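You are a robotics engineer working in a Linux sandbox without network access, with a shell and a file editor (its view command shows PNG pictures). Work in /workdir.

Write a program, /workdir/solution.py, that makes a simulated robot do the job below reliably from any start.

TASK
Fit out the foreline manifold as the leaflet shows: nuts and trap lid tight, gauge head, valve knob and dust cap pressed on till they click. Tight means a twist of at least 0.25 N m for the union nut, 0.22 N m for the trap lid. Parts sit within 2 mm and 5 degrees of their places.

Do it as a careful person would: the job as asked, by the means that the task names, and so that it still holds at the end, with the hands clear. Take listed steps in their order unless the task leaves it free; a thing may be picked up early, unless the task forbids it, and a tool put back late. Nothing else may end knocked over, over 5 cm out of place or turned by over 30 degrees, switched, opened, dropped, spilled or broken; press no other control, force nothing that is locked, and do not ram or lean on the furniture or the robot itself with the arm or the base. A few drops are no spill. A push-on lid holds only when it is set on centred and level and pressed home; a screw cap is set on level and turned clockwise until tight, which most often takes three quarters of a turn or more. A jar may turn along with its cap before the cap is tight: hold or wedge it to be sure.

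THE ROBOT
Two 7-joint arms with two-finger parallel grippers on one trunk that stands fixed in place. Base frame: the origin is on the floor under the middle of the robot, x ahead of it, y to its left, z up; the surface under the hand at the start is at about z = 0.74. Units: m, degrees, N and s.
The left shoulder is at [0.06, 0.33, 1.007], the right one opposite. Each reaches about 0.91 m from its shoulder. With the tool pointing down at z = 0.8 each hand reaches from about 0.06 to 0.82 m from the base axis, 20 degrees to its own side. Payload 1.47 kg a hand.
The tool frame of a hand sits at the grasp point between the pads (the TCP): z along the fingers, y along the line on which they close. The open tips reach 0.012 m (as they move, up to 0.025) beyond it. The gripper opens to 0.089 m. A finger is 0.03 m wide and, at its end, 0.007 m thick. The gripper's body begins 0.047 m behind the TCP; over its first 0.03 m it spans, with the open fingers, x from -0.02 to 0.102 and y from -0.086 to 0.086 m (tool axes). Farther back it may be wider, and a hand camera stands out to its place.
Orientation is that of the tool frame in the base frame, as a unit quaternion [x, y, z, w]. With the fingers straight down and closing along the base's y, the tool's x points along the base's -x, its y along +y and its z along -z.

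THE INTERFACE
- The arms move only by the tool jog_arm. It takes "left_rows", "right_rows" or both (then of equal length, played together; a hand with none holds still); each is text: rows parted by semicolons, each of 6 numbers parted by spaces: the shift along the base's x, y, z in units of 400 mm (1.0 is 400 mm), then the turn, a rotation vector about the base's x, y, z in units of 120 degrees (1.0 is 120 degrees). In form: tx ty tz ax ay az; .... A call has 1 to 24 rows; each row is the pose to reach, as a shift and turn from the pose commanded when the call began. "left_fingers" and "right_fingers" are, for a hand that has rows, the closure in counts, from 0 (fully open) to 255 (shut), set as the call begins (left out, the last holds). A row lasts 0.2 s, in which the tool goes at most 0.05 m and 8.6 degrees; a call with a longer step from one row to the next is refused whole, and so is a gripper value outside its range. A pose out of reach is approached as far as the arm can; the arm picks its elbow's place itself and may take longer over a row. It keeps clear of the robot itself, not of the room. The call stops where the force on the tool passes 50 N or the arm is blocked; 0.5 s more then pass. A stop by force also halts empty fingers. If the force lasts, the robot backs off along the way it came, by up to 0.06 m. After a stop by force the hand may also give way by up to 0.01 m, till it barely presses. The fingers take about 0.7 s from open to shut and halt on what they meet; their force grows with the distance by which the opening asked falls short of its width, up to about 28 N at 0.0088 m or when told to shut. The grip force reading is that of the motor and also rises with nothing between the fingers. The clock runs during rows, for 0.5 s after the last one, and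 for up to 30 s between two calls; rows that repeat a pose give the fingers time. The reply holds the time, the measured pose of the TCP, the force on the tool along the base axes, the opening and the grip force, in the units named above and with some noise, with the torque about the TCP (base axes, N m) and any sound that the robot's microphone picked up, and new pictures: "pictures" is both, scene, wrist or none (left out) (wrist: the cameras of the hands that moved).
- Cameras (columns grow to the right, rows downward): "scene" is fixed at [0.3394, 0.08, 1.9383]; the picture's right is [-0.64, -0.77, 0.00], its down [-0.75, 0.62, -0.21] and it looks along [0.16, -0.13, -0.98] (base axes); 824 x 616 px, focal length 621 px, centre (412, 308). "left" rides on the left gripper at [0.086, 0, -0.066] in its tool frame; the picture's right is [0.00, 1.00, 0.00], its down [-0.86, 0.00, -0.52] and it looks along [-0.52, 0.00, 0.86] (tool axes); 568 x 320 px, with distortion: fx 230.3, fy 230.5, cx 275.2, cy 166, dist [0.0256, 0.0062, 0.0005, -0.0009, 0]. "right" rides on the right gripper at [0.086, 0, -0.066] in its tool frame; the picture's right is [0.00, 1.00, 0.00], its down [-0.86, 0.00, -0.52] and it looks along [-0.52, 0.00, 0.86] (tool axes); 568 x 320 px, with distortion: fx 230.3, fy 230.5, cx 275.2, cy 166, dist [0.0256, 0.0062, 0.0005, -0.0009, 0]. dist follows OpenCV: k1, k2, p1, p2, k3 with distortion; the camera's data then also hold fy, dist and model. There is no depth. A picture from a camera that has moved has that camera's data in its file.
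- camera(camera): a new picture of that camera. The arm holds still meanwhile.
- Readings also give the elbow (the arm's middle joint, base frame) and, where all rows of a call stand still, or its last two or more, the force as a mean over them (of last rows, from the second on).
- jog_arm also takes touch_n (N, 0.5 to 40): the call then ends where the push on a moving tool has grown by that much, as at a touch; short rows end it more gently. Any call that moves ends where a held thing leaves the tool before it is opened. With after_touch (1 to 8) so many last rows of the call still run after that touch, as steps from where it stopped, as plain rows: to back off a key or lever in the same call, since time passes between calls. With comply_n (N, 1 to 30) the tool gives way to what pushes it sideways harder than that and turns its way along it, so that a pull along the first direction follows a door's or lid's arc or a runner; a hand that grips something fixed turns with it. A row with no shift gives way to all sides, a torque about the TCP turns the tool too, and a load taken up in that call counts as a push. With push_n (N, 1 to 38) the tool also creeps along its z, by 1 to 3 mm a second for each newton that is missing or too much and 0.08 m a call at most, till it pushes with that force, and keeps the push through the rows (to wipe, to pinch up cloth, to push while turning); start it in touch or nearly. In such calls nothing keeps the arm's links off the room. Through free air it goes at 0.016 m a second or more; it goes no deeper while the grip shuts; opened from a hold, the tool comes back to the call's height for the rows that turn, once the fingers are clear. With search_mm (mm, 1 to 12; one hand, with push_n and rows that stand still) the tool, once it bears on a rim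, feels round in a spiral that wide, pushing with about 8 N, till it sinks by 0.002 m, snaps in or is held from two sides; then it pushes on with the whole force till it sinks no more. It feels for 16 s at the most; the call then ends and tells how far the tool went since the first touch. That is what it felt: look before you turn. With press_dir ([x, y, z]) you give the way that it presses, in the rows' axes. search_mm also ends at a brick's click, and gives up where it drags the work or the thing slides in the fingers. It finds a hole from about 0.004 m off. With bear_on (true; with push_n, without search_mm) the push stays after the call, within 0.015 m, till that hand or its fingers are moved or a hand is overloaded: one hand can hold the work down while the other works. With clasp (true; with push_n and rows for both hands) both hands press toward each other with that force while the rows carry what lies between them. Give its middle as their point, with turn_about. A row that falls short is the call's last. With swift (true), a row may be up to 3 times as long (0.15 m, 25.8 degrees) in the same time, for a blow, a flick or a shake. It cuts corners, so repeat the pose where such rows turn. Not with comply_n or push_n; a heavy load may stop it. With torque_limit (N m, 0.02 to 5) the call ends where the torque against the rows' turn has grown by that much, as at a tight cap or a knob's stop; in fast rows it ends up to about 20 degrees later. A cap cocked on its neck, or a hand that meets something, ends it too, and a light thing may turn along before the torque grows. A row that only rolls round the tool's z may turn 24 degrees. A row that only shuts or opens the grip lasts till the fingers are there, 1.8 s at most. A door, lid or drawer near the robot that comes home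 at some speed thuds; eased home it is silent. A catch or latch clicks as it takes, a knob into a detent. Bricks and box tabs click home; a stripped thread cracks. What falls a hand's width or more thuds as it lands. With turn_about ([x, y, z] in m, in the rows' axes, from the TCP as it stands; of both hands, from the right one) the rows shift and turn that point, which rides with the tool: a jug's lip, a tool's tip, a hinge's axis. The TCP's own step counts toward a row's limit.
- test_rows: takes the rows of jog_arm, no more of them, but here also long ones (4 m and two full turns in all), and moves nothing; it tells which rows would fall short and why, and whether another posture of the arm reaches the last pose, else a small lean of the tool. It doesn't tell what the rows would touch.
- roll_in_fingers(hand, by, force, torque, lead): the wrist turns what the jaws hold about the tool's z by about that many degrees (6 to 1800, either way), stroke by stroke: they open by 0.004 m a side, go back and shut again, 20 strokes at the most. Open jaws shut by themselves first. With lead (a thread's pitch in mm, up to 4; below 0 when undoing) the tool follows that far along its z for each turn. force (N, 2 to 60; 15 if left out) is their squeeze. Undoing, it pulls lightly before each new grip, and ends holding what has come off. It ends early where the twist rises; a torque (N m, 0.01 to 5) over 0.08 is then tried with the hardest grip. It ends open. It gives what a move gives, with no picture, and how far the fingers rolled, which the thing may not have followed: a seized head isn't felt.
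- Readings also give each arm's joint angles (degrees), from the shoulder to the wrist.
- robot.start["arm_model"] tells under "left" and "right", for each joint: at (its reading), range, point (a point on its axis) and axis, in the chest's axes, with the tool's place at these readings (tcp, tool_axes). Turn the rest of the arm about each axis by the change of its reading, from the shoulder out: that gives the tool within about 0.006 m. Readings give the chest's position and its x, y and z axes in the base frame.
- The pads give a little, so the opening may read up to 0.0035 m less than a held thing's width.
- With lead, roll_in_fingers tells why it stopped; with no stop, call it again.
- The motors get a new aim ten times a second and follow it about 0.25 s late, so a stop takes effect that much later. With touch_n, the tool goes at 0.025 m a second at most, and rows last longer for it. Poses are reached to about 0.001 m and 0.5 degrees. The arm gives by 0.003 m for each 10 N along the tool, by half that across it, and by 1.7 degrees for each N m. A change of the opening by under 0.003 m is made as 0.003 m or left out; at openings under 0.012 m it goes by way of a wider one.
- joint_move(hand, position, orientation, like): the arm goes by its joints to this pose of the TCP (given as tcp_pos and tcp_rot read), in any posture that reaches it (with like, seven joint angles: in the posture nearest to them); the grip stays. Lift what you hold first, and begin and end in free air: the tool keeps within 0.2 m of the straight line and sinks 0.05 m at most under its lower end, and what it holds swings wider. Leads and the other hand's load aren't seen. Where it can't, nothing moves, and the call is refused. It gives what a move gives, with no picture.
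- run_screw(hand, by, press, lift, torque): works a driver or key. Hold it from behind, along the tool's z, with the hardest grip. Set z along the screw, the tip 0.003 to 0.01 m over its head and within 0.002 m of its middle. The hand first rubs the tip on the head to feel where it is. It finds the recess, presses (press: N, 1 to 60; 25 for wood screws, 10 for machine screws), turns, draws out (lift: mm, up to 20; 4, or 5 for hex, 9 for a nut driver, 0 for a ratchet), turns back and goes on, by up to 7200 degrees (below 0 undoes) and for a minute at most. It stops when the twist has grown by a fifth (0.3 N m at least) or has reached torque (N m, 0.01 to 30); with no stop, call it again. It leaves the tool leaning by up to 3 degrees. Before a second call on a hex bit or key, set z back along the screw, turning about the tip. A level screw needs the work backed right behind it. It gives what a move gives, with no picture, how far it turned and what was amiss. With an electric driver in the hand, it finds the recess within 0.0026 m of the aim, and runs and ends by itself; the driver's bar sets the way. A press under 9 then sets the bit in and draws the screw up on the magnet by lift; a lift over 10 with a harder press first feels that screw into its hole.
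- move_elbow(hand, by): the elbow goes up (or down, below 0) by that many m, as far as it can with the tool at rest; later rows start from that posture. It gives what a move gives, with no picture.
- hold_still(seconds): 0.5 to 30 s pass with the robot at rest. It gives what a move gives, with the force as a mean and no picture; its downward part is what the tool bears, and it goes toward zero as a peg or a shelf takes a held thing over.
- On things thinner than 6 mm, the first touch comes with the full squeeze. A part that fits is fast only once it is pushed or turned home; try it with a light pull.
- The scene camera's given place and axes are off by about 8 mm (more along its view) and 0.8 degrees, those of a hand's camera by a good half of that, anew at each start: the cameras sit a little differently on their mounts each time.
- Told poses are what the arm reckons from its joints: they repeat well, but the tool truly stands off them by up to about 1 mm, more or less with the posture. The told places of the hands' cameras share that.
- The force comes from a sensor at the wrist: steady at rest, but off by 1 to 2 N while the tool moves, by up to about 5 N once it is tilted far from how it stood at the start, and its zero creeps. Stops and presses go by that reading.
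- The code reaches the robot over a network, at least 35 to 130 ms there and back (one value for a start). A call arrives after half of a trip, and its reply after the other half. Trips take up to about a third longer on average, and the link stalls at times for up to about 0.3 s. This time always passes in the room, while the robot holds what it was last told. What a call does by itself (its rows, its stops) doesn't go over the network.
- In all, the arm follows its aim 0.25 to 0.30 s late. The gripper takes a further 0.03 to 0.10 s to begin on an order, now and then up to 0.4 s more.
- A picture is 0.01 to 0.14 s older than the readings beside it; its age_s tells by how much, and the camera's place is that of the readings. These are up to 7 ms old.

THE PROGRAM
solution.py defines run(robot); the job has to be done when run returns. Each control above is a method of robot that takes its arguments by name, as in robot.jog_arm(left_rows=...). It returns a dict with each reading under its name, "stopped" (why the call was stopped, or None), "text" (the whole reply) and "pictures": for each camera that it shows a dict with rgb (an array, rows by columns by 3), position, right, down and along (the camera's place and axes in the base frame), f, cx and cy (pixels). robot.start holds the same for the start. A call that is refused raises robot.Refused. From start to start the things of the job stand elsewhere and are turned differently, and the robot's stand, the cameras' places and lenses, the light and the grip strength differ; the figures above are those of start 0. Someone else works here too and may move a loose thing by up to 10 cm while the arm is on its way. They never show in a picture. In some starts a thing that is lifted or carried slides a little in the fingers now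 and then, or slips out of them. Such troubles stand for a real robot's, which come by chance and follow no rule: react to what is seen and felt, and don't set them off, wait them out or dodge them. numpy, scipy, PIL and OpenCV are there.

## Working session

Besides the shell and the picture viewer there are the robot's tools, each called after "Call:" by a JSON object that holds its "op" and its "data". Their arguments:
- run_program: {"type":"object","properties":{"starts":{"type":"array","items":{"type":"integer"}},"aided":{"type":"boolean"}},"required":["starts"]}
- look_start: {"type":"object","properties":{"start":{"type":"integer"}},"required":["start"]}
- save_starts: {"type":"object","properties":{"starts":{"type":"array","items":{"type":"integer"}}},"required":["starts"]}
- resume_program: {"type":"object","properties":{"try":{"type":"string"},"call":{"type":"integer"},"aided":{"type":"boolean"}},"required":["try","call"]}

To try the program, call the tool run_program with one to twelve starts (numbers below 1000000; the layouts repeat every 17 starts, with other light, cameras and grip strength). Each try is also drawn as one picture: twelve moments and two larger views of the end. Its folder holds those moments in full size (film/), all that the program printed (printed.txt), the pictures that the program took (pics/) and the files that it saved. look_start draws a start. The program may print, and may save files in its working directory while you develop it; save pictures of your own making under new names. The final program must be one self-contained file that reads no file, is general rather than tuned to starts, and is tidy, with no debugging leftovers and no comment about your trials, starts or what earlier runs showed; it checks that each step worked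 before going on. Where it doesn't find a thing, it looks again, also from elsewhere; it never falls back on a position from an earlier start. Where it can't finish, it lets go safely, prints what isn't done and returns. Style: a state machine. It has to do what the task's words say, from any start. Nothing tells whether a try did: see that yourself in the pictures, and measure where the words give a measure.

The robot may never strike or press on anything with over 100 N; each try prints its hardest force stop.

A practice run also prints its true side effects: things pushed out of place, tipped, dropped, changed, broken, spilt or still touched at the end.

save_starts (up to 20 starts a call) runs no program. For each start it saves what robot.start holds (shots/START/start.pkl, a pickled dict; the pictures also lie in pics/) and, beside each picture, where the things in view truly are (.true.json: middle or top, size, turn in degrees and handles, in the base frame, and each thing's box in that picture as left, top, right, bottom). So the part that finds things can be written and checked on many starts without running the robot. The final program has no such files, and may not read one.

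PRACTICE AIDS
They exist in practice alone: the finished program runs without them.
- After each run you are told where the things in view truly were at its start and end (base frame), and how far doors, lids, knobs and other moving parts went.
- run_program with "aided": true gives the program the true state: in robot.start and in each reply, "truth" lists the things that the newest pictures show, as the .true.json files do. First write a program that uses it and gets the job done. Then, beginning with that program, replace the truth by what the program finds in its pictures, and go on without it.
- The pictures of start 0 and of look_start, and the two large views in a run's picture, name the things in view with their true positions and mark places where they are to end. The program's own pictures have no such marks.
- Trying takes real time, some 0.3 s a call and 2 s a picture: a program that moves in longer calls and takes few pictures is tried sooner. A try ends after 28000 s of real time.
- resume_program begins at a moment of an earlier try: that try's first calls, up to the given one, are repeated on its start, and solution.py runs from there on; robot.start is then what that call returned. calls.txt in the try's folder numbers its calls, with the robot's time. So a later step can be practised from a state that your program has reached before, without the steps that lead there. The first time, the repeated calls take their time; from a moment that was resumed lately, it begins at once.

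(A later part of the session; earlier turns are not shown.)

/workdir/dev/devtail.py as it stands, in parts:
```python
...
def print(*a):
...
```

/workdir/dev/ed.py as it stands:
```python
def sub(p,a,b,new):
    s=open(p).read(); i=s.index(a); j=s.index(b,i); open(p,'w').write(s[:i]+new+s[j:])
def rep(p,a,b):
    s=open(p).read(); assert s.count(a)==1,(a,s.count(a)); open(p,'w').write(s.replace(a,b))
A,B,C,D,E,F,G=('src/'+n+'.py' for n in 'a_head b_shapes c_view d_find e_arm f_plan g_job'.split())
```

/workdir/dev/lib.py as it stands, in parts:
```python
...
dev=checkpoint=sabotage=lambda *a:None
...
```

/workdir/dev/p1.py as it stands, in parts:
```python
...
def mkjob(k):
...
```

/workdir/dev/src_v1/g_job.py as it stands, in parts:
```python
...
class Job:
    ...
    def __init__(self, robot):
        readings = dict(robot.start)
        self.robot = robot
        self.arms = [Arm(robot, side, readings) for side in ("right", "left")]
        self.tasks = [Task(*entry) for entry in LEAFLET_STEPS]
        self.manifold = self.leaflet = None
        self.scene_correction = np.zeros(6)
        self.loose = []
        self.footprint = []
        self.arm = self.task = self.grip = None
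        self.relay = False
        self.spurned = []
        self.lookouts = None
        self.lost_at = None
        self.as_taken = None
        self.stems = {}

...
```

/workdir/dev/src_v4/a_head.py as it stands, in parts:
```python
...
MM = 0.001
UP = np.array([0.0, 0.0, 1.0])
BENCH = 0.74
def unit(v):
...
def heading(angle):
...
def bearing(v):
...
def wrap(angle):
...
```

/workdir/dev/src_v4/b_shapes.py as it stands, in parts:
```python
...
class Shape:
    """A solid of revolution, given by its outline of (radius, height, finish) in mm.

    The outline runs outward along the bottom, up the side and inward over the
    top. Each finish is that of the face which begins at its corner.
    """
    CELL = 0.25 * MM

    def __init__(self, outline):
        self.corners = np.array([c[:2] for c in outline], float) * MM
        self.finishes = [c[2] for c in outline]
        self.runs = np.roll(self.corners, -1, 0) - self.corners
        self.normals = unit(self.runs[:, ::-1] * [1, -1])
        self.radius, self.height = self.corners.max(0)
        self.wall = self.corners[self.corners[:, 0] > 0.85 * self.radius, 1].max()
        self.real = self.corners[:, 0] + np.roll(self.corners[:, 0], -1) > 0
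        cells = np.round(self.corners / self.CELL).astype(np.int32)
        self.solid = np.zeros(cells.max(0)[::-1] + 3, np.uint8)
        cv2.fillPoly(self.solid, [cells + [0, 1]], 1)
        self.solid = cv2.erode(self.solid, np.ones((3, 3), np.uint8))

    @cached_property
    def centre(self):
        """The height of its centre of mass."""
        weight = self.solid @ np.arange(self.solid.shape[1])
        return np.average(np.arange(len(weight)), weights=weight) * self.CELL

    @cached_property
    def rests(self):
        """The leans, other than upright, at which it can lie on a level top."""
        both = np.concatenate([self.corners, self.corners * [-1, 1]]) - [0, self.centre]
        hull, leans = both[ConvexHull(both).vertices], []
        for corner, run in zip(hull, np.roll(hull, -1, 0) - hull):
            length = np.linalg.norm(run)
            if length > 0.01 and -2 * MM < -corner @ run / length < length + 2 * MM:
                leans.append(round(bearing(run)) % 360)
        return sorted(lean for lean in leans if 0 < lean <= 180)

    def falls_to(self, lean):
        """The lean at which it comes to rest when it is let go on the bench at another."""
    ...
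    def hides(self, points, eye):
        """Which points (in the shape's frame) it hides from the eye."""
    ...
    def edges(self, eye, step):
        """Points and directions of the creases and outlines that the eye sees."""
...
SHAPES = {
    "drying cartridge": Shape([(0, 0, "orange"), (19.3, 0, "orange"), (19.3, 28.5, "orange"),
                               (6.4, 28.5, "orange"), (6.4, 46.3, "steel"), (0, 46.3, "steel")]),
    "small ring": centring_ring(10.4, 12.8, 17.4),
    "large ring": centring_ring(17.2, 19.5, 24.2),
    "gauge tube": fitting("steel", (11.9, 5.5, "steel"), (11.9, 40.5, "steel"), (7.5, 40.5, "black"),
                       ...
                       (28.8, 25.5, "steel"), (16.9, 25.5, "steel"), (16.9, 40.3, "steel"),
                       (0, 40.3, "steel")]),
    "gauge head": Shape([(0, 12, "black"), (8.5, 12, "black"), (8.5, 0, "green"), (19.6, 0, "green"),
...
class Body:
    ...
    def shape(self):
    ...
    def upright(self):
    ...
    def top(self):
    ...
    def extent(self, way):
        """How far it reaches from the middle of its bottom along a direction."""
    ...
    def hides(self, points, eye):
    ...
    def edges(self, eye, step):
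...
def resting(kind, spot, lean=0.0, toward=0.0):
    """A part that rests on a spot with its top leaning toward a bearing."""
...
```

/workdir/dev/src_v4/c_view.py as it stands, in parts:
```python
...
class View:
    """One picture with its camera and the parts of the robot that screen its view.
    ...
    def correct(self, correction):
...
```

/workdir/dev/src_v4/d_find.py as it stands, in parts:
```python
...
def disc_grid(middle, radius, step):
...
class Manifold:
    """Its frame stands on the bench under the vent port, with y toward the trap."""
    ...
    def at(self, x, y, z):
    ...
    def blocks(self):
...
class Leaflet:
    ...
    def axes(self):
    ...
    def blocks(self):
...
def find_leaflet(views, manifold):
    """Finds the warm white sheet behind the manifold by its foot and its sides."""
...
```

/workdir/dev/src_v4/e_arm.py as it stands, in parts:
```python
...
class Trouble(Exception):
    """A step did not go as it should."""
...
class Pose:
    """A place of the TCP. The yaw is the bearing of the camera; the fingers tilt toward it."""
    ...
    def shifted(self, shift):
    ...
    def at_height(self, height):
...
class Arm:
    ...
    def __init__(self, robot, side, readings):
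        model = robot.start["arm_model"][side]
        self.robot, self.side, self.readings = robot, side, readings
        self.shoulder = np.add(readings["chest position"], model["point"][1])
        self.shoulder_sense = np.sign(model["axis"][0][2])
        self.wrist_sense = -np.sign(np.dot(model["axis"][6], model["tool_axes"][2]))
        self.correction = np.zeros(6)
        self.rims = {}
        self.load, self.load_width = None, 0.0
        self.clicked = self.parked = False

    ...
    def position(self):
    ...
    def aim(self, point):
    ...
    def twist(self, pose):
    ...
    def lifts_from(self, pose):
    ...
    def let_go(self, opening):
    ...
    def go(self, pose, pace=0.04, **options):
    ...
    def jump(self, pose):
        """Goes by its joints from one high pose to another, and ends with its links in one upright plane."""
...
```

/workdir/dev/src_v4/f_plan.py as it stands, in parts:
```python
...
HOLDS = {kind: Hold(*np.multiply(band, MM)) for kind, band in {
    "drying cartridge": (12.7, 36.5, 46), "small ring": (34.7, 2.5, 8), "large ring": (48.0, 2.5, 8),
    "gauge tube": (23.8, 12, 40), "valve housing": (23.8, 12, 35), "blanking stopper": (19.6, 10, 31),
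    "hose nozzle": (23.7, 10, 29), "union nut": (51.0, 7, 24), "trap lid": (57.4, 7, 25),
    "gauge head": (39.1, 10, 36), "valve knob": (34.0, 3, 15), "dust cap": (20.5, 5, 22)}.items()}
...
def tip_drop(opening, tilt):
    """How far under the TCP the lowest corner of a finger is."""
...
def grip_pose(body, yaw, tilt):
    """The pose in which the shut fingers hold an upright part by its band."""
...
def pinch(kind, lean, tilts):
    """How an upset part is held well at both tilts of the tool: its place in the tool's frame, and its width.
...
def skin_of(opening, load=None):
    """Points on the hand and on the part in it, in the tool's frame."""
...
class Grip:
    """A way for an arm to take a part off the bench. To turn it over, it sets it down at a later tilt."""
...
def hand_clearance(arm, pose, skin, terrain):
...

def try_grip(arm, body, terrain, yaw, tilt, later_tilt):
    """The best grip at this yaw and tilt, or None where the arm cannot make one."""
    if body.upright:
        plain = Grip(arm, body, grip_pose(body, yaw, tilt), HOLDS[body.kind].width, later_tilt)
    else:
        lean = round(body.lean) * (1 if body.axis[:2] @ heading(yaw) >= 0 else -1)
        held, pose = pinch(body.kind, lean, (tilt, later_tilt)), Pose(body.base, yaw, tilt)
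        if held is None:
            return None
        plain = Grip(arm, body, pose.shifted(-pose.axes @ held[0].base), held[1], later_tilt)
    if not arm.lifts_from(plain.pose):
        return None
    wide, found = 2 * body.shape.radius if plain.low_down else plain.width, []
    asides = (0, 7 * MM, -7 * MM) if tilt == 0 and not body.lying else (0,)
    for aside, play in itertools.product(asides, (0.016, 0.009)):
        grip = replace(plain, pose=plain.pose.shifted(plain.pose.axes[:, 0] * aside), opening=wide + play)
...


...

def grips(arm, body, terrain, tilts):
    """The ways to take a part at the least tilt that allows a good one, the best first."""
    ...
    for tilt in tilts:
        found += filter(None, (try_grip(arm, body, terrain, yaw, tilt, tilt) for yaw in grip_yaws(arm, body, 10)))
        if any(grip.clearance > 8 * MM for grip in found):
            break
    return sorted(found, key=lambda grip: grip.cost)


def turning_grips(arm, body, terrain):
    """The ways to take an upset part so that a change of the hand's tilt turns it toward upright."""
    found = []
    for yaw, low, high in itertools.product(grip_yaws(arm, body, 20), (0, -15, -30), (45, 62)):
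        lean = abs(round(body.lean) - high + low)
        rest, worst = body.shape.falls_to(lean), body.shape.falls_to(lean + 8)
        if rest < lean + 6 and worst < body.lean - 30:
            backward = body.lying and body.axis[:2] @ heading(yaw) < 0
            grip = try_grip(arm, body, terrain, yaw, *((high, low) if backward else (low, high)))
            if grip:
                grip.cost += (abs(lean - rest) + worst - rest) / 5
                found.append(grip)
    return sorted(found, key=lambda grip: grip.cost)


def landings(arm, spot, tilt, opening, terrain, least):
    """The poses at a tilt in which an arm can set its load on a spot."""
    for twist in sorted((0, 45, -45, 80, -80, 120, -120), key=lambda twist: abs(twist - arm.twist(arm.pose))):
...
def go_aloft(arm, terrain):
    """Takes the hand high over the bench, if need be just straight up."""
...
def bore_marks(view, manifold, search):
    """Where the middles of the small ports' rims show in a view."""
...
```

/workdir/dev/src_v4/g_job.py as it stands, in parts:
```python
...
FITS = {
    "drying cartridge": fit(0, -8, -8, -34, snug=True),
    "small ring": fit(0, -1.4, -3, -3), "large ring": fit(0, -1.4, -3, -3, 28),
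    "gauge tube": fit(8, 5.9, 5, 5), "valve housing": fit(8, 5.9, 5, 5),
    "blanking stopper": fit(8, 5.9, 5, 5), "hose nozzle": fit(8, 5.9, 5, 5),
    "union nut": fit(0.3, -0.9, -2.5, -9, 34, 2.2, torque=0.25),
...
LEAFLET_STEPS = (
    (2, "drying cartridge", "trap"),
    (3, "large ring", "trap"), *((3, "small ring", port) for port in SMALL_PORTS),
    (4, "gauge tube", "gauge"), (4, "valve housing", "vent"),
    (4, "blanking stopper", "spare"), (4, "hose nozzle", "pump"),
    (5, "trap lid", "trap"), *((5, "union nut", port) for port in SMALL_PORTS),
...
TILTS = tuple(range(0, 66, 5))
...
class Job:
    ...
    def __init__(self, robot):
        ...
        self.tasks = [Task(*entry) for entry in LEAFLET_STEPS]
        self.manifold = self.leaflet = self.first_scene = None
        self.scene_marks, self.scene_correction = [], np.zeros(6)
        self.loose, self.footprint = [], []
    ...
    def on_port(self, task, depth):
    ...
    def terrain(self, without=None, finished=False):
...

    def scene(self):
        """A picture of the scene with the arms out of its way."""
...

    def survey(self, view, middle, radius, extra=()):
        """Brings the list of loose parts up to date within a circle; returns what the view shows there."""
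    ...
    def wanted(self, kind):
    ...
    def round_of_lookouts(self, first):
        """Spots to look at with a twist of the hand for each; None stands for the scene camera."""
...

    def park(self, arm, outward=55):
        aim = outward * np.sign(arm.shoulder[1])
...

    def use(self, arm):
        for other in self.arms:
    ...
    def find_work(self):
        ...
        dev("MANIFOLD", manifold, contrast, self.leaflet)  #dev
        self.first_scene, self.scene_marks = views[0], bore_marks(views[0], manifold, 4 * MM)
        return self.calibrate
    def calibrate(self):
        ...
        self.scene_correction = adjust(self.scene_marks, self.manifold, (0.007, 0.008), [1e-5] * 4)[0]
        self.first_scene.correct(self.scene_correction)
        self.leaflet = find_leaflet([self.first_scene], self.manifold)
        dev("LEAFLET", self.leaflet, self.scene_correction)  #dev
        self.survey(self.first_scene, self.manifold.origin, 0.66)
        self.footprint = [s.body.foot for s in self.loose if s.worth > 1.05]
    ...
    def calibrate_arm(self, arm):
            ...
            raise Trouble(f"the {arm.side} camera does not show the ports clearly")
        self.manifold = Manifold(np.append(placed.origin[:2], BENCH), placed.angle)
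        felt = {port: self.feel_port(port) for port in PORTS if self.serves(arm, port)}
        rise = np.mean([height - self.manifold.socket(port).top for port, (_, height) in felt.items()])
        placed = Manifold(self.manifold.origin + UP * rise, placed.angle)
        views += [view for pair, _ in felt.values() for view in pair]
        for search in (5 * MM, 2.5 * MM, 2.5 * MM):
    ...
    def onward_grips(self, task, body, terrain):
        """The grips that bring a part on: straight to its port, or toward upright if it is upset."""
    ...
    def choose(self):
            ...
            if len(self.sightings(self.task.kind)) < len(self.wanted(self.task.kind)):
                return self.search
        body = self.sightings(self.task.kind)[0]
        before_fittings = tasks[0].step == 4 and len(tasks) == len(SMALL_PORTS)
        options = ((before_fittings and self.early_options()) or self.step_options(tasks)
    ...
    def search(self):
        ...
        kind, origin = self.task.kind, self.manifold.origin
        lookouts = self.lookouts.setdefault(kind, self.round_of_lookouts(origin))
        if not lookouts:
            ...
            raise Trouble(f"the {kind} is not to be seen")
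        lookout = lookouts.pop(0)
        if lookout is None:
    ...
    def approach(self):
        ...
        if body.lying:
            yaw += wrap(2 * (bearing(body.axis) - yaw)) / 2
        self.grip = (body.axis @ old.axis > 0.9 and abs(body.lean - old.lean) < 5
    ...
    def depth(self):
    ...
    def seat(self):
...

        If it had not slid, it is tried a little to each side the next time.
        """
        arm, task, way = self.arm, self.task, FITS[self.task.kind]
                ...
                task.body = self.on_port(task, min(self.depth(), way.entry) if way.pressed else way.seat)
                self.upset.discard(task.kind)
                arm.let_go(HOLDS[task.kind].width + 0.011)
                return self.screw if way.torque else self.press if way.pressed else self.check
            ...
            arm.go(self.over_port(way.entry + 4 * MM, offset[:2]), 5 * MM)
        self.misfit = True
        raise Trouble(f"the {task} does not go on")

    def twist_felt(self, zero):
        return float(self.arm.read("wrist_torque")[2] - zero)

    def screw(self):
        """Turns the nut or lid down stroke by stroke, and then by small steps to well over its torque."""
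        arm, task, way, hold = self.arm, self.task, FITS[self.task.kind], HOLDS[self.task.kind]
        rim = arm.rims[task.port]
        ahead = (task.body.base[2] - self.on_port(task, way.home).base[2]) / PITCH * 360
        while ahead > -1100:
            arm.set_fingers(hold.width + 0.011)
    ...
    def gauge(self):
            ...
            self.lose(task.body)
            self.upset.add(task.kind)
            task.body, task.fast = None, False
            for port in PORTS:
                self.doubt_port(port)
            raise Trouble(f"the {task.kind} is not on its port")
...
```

```bash
cd /workdir/dev; cat > ed1.py <<'E'
from ed import *
# berths
rep(E,'''        self.correction = np.zeros(6)
        self.rims = {}
''','''        outward = np.append(0.27 * heading(55 * np.sign(self.shoulder[1])), 0.07)
        self.berths = [self.shoulder + outward, np.append(self.position[:2], self.shoulder[2] + outward[2]),
                       self.shoulder + outward * [1, -1, 1]]
        self.correction = np.zeros(6)
        self.rims = {}
''')
sub(G,'    def scene(self):','    def survey(','''    def hidden_by(self, arm):
        """The share of the bench that an arm hides from the scene camera."""
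        eye = np.array(self.robot.start["pictures"]["scene"]["position"])
        floor = disc_grid(np.array([0.5, 0.0, BENCH]), 0.35, 0.03)
        return np.any([block.hides(floor, eye) for block in arm.blocks()], 0).mean()

    def scene(self):
        """A picture of the scene, with the arms where they hide least of it."""
        for arm in self.arms:
            self.park(arm)
        nearest, hidden = max(self.arms, key=self.hidden_by), []
        while len(hidden) < len(nearest.berths) and min(hidden, default=1) > 0.2:
            self.park(nearest, len(hidden))
            hidden.append(self.hidden_by(nearest))
        dev("HIDDEN", hidden)  #dev
        self.park(nearest, np.argmin(hidden))
        picture = self.robot.camera(camera="scene")["pictures"]["scene"]
        return View(picture, self.scene_correction, [block for arm in self.arms for block in arm.blocks()])

''')
sub(G,'    def park(self','    def use(','''    def park(self, arm, berth=0):
        spot = arm.berths[berth]
        if np.linalg.norm(arm.position - spot) > 0.02:
            if self.leaflet:
                go_aloft(arm, self.terrain())
            arm.jump(Pose(spot, arm.aim(spot) + np.clip(arm.wrist_angle, -90, 90)))
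        arm.parked = True

''')
# leaflet from all views
rep(G,'self.manifold = self.leaflet = self.first_scene = None\n','self.manifold = self.leaflet = None\n        self.overviews = []\n')
rep(G,'self.first_scene, self.scene_marks = views[0], bore_marks(views[0], manifold, 4 * MM)','self.overviews, self.scene_marks = views, bore_marks(views[0], manifold, 4 * MM)')
rep(G,'''        self.first_scene.correct(self.scene_correction)
        self.leaflet = find_leaflet([self.first_scene], self.manifold)
''','''        self.overviews[0].correct(self.scene_correction)
        self.leaflet = find_leaflet(self.overviews, self.manifold)
''')
rep(G,'self.survey(self.first_scene, self.manifold.origin, 0.66)','self.survey(self.overviews[0], self.manifold.origin, 0.66)')
rep(G,'''        self.manifold = Manifold(np.append(placed.origin[:2], BENCH), placed.angle)
        felt =''','''        self.manifold = Manifold(np.append(placed.origin[:2], BENCH), placed.angle)
        self.overviews += views
        felt =''')
rep(G,'''        views += [view for pair, _ in felt.values() for view in pair]''','''        views = views + [view for pair, _ in felt.values() for view in pair]''')
# upset stays; lookouts start afresh
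rep(G,'                self.upset.discard(task.kind)\n','')
rep(G,'''                return self.search
        body =''','''                return self.search
            self.lookouts.pop(self.task.kind, None)
        body =''')
sub(G,'        lookouts = self.lookouts.setdefault(','        lookout = lookouts.pop(0)','''        if kind not in self.lookouts:
            self.task.tries += 1
            self.lookouts[kind] = self.round_of_lookouts(origin)
        lookouts = self.lookouts[kind]
        if not lookouts:
            del self.lookouts[kind]
            self.upset.add(kind)
            self.refuted.clear()
            self.task.tries += 2
            for task in self.wanted(kind):
                task.body = self.on_port(task, FITS[kind].seat)
            raise Trouble(f"the {kind} is not to be seen")
''')
# lid
rep(B,'''    top. Each finish is that of the face which begins at its corner.
    """''','''    top. Each finish is that of the face which begins at its corner. The centre
    is the height of its centre of mass, if that is not the solid's own.
    """''')
rep(B,'def __init__(self, outline):','def __init__(self, outline, centre=None):')
sub(B,'''
    @cached_property
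    def centre(self):''','''
    @cached_property
    def rests''','''        weight = self.solid @ np.arange(self.solid.shape[1])
        self.centre = centre * MM if centre else np.average(np.arange(len(weight)), weights=weight) * self.CELL
''')
rep(B,'''                       (0, 40.3, "steel")]),''','''                       (0, 40.3, "steel")], centre=26),''')
rep(B,'-2 * MM < -corner @ run / length < length + 2 * MM','-2 * MM < -corner @ run / length < length')
E
python ed1.py; python -c "
from lib import *
for k,s in SHAPES.items(): print(k,round(s.centre*1e3,1),s.rests)
S=SHAPES['trap lid']; print([(l,S.falls_to(l)) for l in (37,45,60,88,120,128,129,130,135)])"
```

```text
drying cartridge 16.0 [90, 126, 180]
small ring 5.6 [180]
large ring 5.6 [180]
gauge tube 20.9 [103, 180]
valve housing 16.8 [105]
blanking stopper 12.7 [111, 180]
hose nozzle 17.6 [106, 180]
union nut 14.9 [90, 180]
trap lid 26.0 [129, 180]
gauge head 19.1 [90, 180]
valve knob 7.9 [90, 180]
dust cap 12.7 [90, 180]
port 7.3 [90, 180]
trap 16.3 [90, 180]
[(37, 0), (45, 0), (60, 129), (88, 129), (120, 129), (128, 129), (129, 129), (130, 129), (135, 180)]
```

```bash
cd /workdir/dev; cat > ed2.py <<'E'
from ed import *
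sub(F,'def try_grip(','def grips(','''def plain_grip(arm, body, yaw, tilt, later_tilt):
    """A grip by the part's sides, or by its ends if it lies across the hand. None if the pads find no hold."""
    toward = float(body.axis[:2] @ heading(yaw))
    if body.upright:
        pose, width = grip_pose(body, yaw, tilt), HOLDS[body.kind].width
    elif body.lying and abs(toward) < 0.3:
        width = body.shape.height
        pose = Pose(body.foot + UP * (tip_drop(width, tilt) + 3 * MM), yaw, tilt)
    else:
        held = pinch(body.kind, round(body.lean) * (1 if toward >= 0 else -1), (tilt, later_tilt))
        if held is None:
            return None
        pose = Pose(body.base, yaw, tilt)
        pose, width = pose.shifted(-pose.axes @ held[0].base), held[1]
    return Grip(arm, body, pose, width, later_tilt)


def try_grip(arm, body, terrain, yaw, tilt, later_tilt):
    """The best grip at this yaw and tilt, or None where the arm cannot make one."""
    plain, found = plain_grip(arm, body, yaw, tilt, later_tilt), []
    if plain is None or not arm.lifts_from(plain.pose):
        return None
    ahead, closing, _ = plain.pose.axes.T
    by_ends = abs(body.axis @ closing) > 0.7
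    wide = body.extent(closing) + body.extent(-closing) if plain.low_down else plain.width
    asides = (0, 7 * MM, -7 * MM) if tilt == 0 and (by_ends or not body.lying) else (0,)
    for aside, play in itertools.product(asides, (0.016, 0.009)):
        grip = replace(plain, pose=plain.pose.shifted(ahead * aside), opening=wide + play)
        lowest = grip.pose.at_height(BENCH + tip_drop(grip.opening, tilt)) if grip.low_down else grip.pose
        grip.clearance = hand_clearance(arm, lowest, skin_of(grip.opening), terrain)
        if grip.clearance > 2.5 * MM:
            grip.cost = (60 * MM / min(grip.clearance, 0.016) + abs(tilt) * (0.3 if tilt == later_tilt else 0.05)
                         + max(abs(arm.twist(grip.pose)) - 110, 0) / 12 + abs(wrap(yaw - arm.pose.yaw)) / 120
                         + 1.5 * (play < 0.012) + 5 * bool(aside) + 8 * by_ends)
            found.append(grip)
        if grip.clearance > 8 * MM:
            break
    return min(found, key=lambda grip: grip.cost, default=None)


def grip_yaws(arm, body, step, lying_step):
    if body.lying:
        return bearing(body.axis) + np.arange(0, 360, lying_step)
    return arm.aim(body.middle) + np.arange(-140, 141, step)


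''')
rep(F,'''        found += filter(None, (try_grip(arm, body, terrain, yaw, tilt, tilt) for yaw in grip_yaws(arm, body, 10)))
''','''        found += filter(None, (try_grip(arm, body, terrain, yaw, tilt, tilt)
                               for yaw in grip_yaws(arm, body, 10, 90)))
''')
sub(F,'def turning_grips(','def landings(','''def turning_grips(arm, body, terrain):
    """The ways to take an upset part so that a change of the hand's tilt turns it toward upright."""
    shape, now, found = body.shape, round(body.lean), []
    for low in (0, -15, -30):
        for high in {45, 62, *(low + now - rest for rest in shape.rests if 30 < now - rest < 60)}:
            lean = abs(now - high + low)
            rest, worst = shape.falls_to(lean), shape.falls_to(lean + 8 * (lean not in shape.rests))
            for yaw in grip_yaws(arm, body, 20, 180) if rest < lean + 6 and worst < now - 30 else ():
                backward = body.lying and body.axis[:2] @ heading(yaw) < 0
                grip = try_grip(arm, body, terrain, yaw, *((high, low) if backward else (low, high)))
                if grip:
                    grip.cost += (abs(lean - rest) + worst - rest) / 5
                    found.append(grip)
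    return sorted(found, key=lambda grip: grip.cost)


''')
rep(G,'yaw += wrap(2 * (bearing(body.axis) - yaw)) / 2','yaw += wrap(4 * (bearing(body.axis) - yaw)) / 4')
E
python ed2.py; cat p2.py; time python p2.py 0 2>&1 | tail -20
```

```text
from p1 import *
import copy
rng=np.random.default_rng(int(sys.argv[1])); STEP={k:s for s,k,p in LEAFLET_STEPS}; res=[]
for k in range(int(sys.argv[1])%2,17,2):
    base=mkjob(k); out=[]
    for kind in rng.choice([q for q in HOLDS if 'ring' not in q],4,replace=False):
        job=mkjob(k); t0=time.time()
        for t in job.tasks:
            if t.step<STEP[kind]:
                t.body=job.on_port(t,FITS[t.kind].home); t.done=True; job.loose=[s for s in job.loose if s.body.kind!=t.kind]
        task=[t for t in job.tasks if t.kind==kind][0]; old=[s for s in job.loose if s.body.kind==kind][0]; job.loose.remove(old)
        lean=rng.choice([r for r in SHAPES[kind].rests if r<180 or kind in('union nut','trap lid','gauge head','valve knob','dust cap')])
        while True:
            b=resting(kind,old.body.base+np.append(heading(rng.uniform(0,360))*rng.uniform(0.01,0.09),0),lean,rng.uniform(0,360))
            if job.terrain().clearance(b.edges(b.middle+UP,0.004)[0])>1*MM: break
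        log=[]
        for it in range(8):
            job.loose.append(Sighting(b,1,0.7,1))
            if b.upright: break
            job.task=task; opts=[(job.price(g),task,g,True) for g in job.onward_grips(task,b,job.terrain(b))]
            if not any(o[0]<18 for o in opts): opts+=job.relays(task,b)
            if not opts: log.append('NOGRIP r%.2f'%min(apart(a.shoulder,b.middle) for a in job.arms)); break
            g=job.grip=min(opts,key=lambda o:o[0])[2]; arm=job.arm=g.arm; setpose(arm,g.pose); arm.take_up(b); job.loose=job.loose_but(b)
            try: pose=job.free_pose(); log.append('%d>%d%s'%(g.pose.tilt,pose.tilt,'' if pose.tilt==g.later_tilt else 'NOLAND'))
            except Trouble: log.append('NOROOM'); break
            b=settled(pose.holding(arm.load)); arm.load=None; setpose(arm,pose)
        res.append(b.upright); out.append('%s%d:%s%s %.0fs'%(kind.split()[1],lean,','.join(log),'' if b.upright else ' !!',time.time()-t0))
    print(k,' | '.join(out),flush=True)
print(np.mean(res))
0 housing105:45>-30 3s | nozzle106:5>5,-15>62 4s | nut90:NOGRIP r0.67 !! 2s | head180:-30>62,-15>62 7s
2 nozzle106:0>0,45>-30 0s | cartridge126:0>36,-30>62 2s | cap180:-30>62,-30>62 2s | head180:-30>62,-30>62 1s
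4 knob180:-30>62,-15>62 4s | nut180:-30>62,-15>62 2s | head180:-30>62,0>62 4s | cartridge126:0>36,-15>62 0s
6 nozzle106:45>-30 0s | nut180:-30>62,-30>62 1s | housing105:-15>62 0s | tube103:-15>62 1s
8 lid180:0>51,-30>62 1s | stopper111:0>62 1s | cap90:0>62 0s | nut180:-30>62,0>62 1s
10 head180:-30>62,-30>62 6s | knob180:-30>62,0>62 6s | lid180:0>51,-30>62 2s | cap180:-30>62,0>62 5s
12 knob180:-30>62,0>62 5s | nut90:-15>62 1s | tube103:-15>62 1s | cartridge90:-30>62 0s
14 housing105:-30>62 0s | knob180:-30>62,0>62 3s | stopper111:-30>62 0s | cap180:-30>62,0>62 3s
16 cartridge90:NOGRIP r0.62 !! 2s | nozzle106:0>0,-15>62 1s | tube103:-15>62 2s | knob180:-30>62,0>62 4s
0.9444444444444444
real	1m17.932s
user	1m16.047s
sys	0m1.475s
```

```bash
cd /workdir/dev; cat p1.py | head -40; cat > p3.py <<'E'
from p1 import *
STEP={k:s for s,k,p in LEAFLET_STEPS}; rng=np.random.default_rng(1)
for kind in ('union nut','valve housing','gauge head','valve knob','dust cap','drying cartridge','blanking stopper'):
  out=[]
  for k in (0,2,5):
    job=mkjob(k)
    for t in job.tasks:
        if t.step<STEP[kind]: t.body=job.on_port(t,FITS[t.kind].home); t.done=True
    job.footprint=[s.body.foot for s in job.loose]; job.loose=[]; task=job.task=[t for t in job.tasks if t.kind==kind][0]; T=job.terrain(); s=''
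    for side in (-1,1):
      for ang in (0,20,45,70,90,135,180):
        y=rng.uniform(-0.15,0.15)
        for x in np.arange(0.03,0.1,0.001):
            b=resting(kind,job.manifold.at(side*x,y,0),SHAPES[kind].rests[0],ang)
            P=np.concatenate([b.edges(b.middle+e,0.003)[0] for e in (UP,UP+[1,0,0],UP-[1,0,0])])
            if (side*(P-job.manifold.origin)[:,0]).min()>0.031: break
        G=[g for a in job.arms for g in grips(a,b,T,TILTS)]+job.onward_grips(task,b,T)
        s+='.' if not G else '%d'%min(9,max(g.clearance for g in G)*1e3)
      s+=' '
    out.append(s)
  print('%-17s'%kind,' | '.join(out),flush=True)
E
time python p3.py
```

```text
from lib import *
EX=pickle.load(open('extra.pkl','rb'))
class Fake:
    Refused=KeyError
    def __init__(s,d): s.start=d
def mkjob(k):
    d,_=shot(k,'scene'); job=Job(Fake(d)); job.manifold,job.leaflet=layout(k)[:2]
    B=[]
    for s in (k,k+17,k+34):
        for cam in ('scene','left','right'):
            for b in truth_bodies(shot(s,cam)[1]):
                if not any(apart(b.base,o.base)<0.01 for o in B): B.append(b)
    for kind in ('trap lid','dust cap'):
        if not any(b.kind==kind for b in B): B.append(Body(kind,np.append(EX[k,kind][:2],BENCH)))
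    job.loose=[Sighting(b,1,0.7,1) for b in B]; job.footprint=[b.base for b in B]
    for arm in job.arms:
        for p in PORTS:
            if job.serves(arm,p): so=job.manifold.socket(p); arm.rims[p]=np.append(so.base[:2],so.top)
    job.arm=job.arms[0]; return job
def setpose(arm,pose):
    arm.readings[arm.side+'_tcp_pos']=pose.position; arm.readings[arm.side+'_tcp_rot']=Rotation.from_matrix(pose.axes).as_quat()
if __name__=='__main__':
  for k in map(int,sys.argv[1:]):
    job=mkjob(k); t0=time.time(); out=[]; worst=99; n=len(job.loose); tmax=0
    while True:
        t1=time.time()
        try: st=job.choose()
        except Trouble as e: out.append('!!'+str(e)); break
        if st is None: break
        if st!=job.approach: out.append('!!'+st.__name__+str(job.task)); break
        g=job.grip; arm=job.arm=g.arm; worst=min(worst,g.clearance*1e3); vp=viewpoints(g,job.terrain()); setpose(arm,g.pose); arm.take_up(g.body); job.loose=job.loose_but(g.body)
        note='%s/%s t%d c%.0f'%(g.body.kind.split()[1],arm.side[0],g.pose.tilt,g.clearance*1e3)+(' aside' if abs(arm.load.base[0])>5*MM and not g.pose.tilt else '')
        if job.relay:
            try: pose=job.free_pose()
            except Trouble as e: out.append('!!'+str(e)); break
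            job.loose.append(Sighting(settled(pose.holding(arm.load)),1,0.7,1)); out.append('R:'+note); setpose(arm,pose)
        else:
            if g.clearance<7*MM or len(vp)<2 or 'aside' in note: out.append(note+' v%d'%len(vp))
            job.task.body=job.on_port(job.task,FITS[job.task.kind].home); job.task.done=True
        arm.load=None; tmax=max(tmax,time.time()-t1)
union nut         ...64.6 ....7..  | ...49.6 ...68..  | ...67.6 ...57.. 
valve housing     99..6.9 95.5..5  | 99..6.9 95.56.5  | 99..6.9 92.56.5 
gauge head        3..5..4 ...58..  | 3..33.4 3...6..  | 4..38.4 ....8.. 
valve knob        ......5 .......  | ....6.5 ....5..  | ....9.5 ...35.. 
dust cap          ......4 ....3..  | ......4 .......  | ......4 ....2.. 
drying cartridge  96..6.6 ...5..9  | 96..6.6 ...56.9  | 96..6.6 ...56.9 
blanking stopper  96..639 95.36..  | 96..639 98.36..  | 96..639 96.36.. 
real	1m51.805s
user	1m50.043s
sys	0m1.475s
```

```bash
cd /workdir/dev; cat > ed3.py <<'E'
from ed import *
rep(F,'''    asides = (0, 7 * MM, -7 * MM) if tilt == 0 and (by_ends or not body.lying) else (0,)
    for aside, play in itertools.product(asides, (0.016, 0.009)):
        grip = replace(plain, pose=plain.pose.shifted(ahead * aside), opening=wide + play)
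''','''    asides = [0] + [7, -7] * (tilt == 0 and not body.lying)
    if body.lying and tilt == later_tilt and (by_ends or body.shape.wall == body.shape.height):
        asides += [7, -7, 12, -12]
    for aside, play in itertools.product(asides, (0.016, 0.009)):
        grip = replace(plain, pose=plain.pose.shifted(unit(ahead * [1, 1, 0]) * aside * MM), opening=wide + play)
''')
rep(F,'+ 5 * bool(aside) + 8 * by_ends)','+ 0.7 * abs(aside) + 8 * by_ends)')
E
python ed3.py; sed -i "s/('union nut','valve housing','gauge head','valve knob','dust cap','drying cartridge','blanking stopper')/('union nut','valve housing','gauge head','valve knob','dust cap')/; s/for k in (0,2,5)/for k in (0,2)/" p3.py; time python p3.py
```

```text
union nut         62.89.6 5..58..  | 6..9936 7337838 
valve housing     99..9.9 66.59..  | 99..9.9 96.89.5 
gauge head        99.59.9 5..56..  | 99.68.9 5...9.9 
valve knob        ...46.5 3..59..  | ...35.5 ...59.. 
dust cap          73....7 6...4.5  | 73..4.7 5.....6 
real	2m7.551s
user	2m6.687s
sys	0m0.964s
```

```bash
cd /workdir/dev; cat > ed4.py <<'E'
from ed import *
rep(G,'''        If it had not slid, it is tried a little to each side the next time.
        """''','''        If it had not slid, it is tried a little to each side the next time. A nut or lid that
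        stops a little too high may have caught its thread all the same, so it is let go and gauged.
        """''')
rep(G,'''        self.misfit = True
        raise Trouble(f"the {task} does not go on")
''','''        self.misfit = True
        if way.torque and way.entry + MM < self.depth() < 0.012 and not task.misfits:
            task.body = self.on_port(task, self.depth())
            arm.let_go(HOLDS[task.kind].width + 0.011)
            return self.gauge
        self.draw_off()
        raise Trouble(f"the {task} does not go on")

    def draw_off(self):
        """Lifts the part off its port slowly, since it may have caught there."""
        self.arm.go(self.arm.pose.shifted(UP * 0.014), 1.5 * MM)
''')
rep(G,'''        self.upset.add(task.kind)
        return self.set_down
''','''        self.upset.add(task.kind)
        self.draw_off()
        return self.set_down
''')
E
python ed4.py; grep -h -o "heard: [^']*" ../runs/024_*/calls.log | sort | uniq -c; grep -h NUDGE ../runs/024_*/log.txt | awk '{print $5}' | sort -g | awk '{a[NR]=$1} END{print a[1],a[int(NR/2)],a[int(NR*0.9)],a[NR]}'; grep -h " TURN " ../runs/024_*/log.txt | grep True | awk '{print $4,$7,$8}' | head -20; grep -h TIGHT ../runs/024_*/log.txt | awk '{print $4}' | sort -g | tr '\n' ' '; python build.py dev
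```

```text
     33 heard: snap
      2 heard: thud
-0.08 0.35 0.58 0.82
75 -0.25 -0.01]
64 -0.2 ]
79 -0.1 ]
70 -0.33] [1.2
82 -0.26] [-0.2
53 -0.22] [
71 -0.28 -0.09]
83 0.03 -0.07]
64 -0.04 -0.29]
84 -0.02] [-0.6
72 -0.21] [-0.5
83 -0.34 0.1
81 0.19 -0.4
55 -0.28 -0.17]
84 0.06 -0.29]
73 -0.19] [-0.8
83 -0.3 ]
83 -0.06 -0.29]
65 -0.71 -0.12]
82 -0.41] [0.4
47 52 53 55 58 58 63 63 63 64 64 66 67 67 67 67 68 68 69 69 69 69 70 71 71 74 74 74 75 75 76 78 78 78 79 79 80 80 80 80 81 81 82 82 82 82 82 82 83 83 84 85 86 87 88 2415 lines
```

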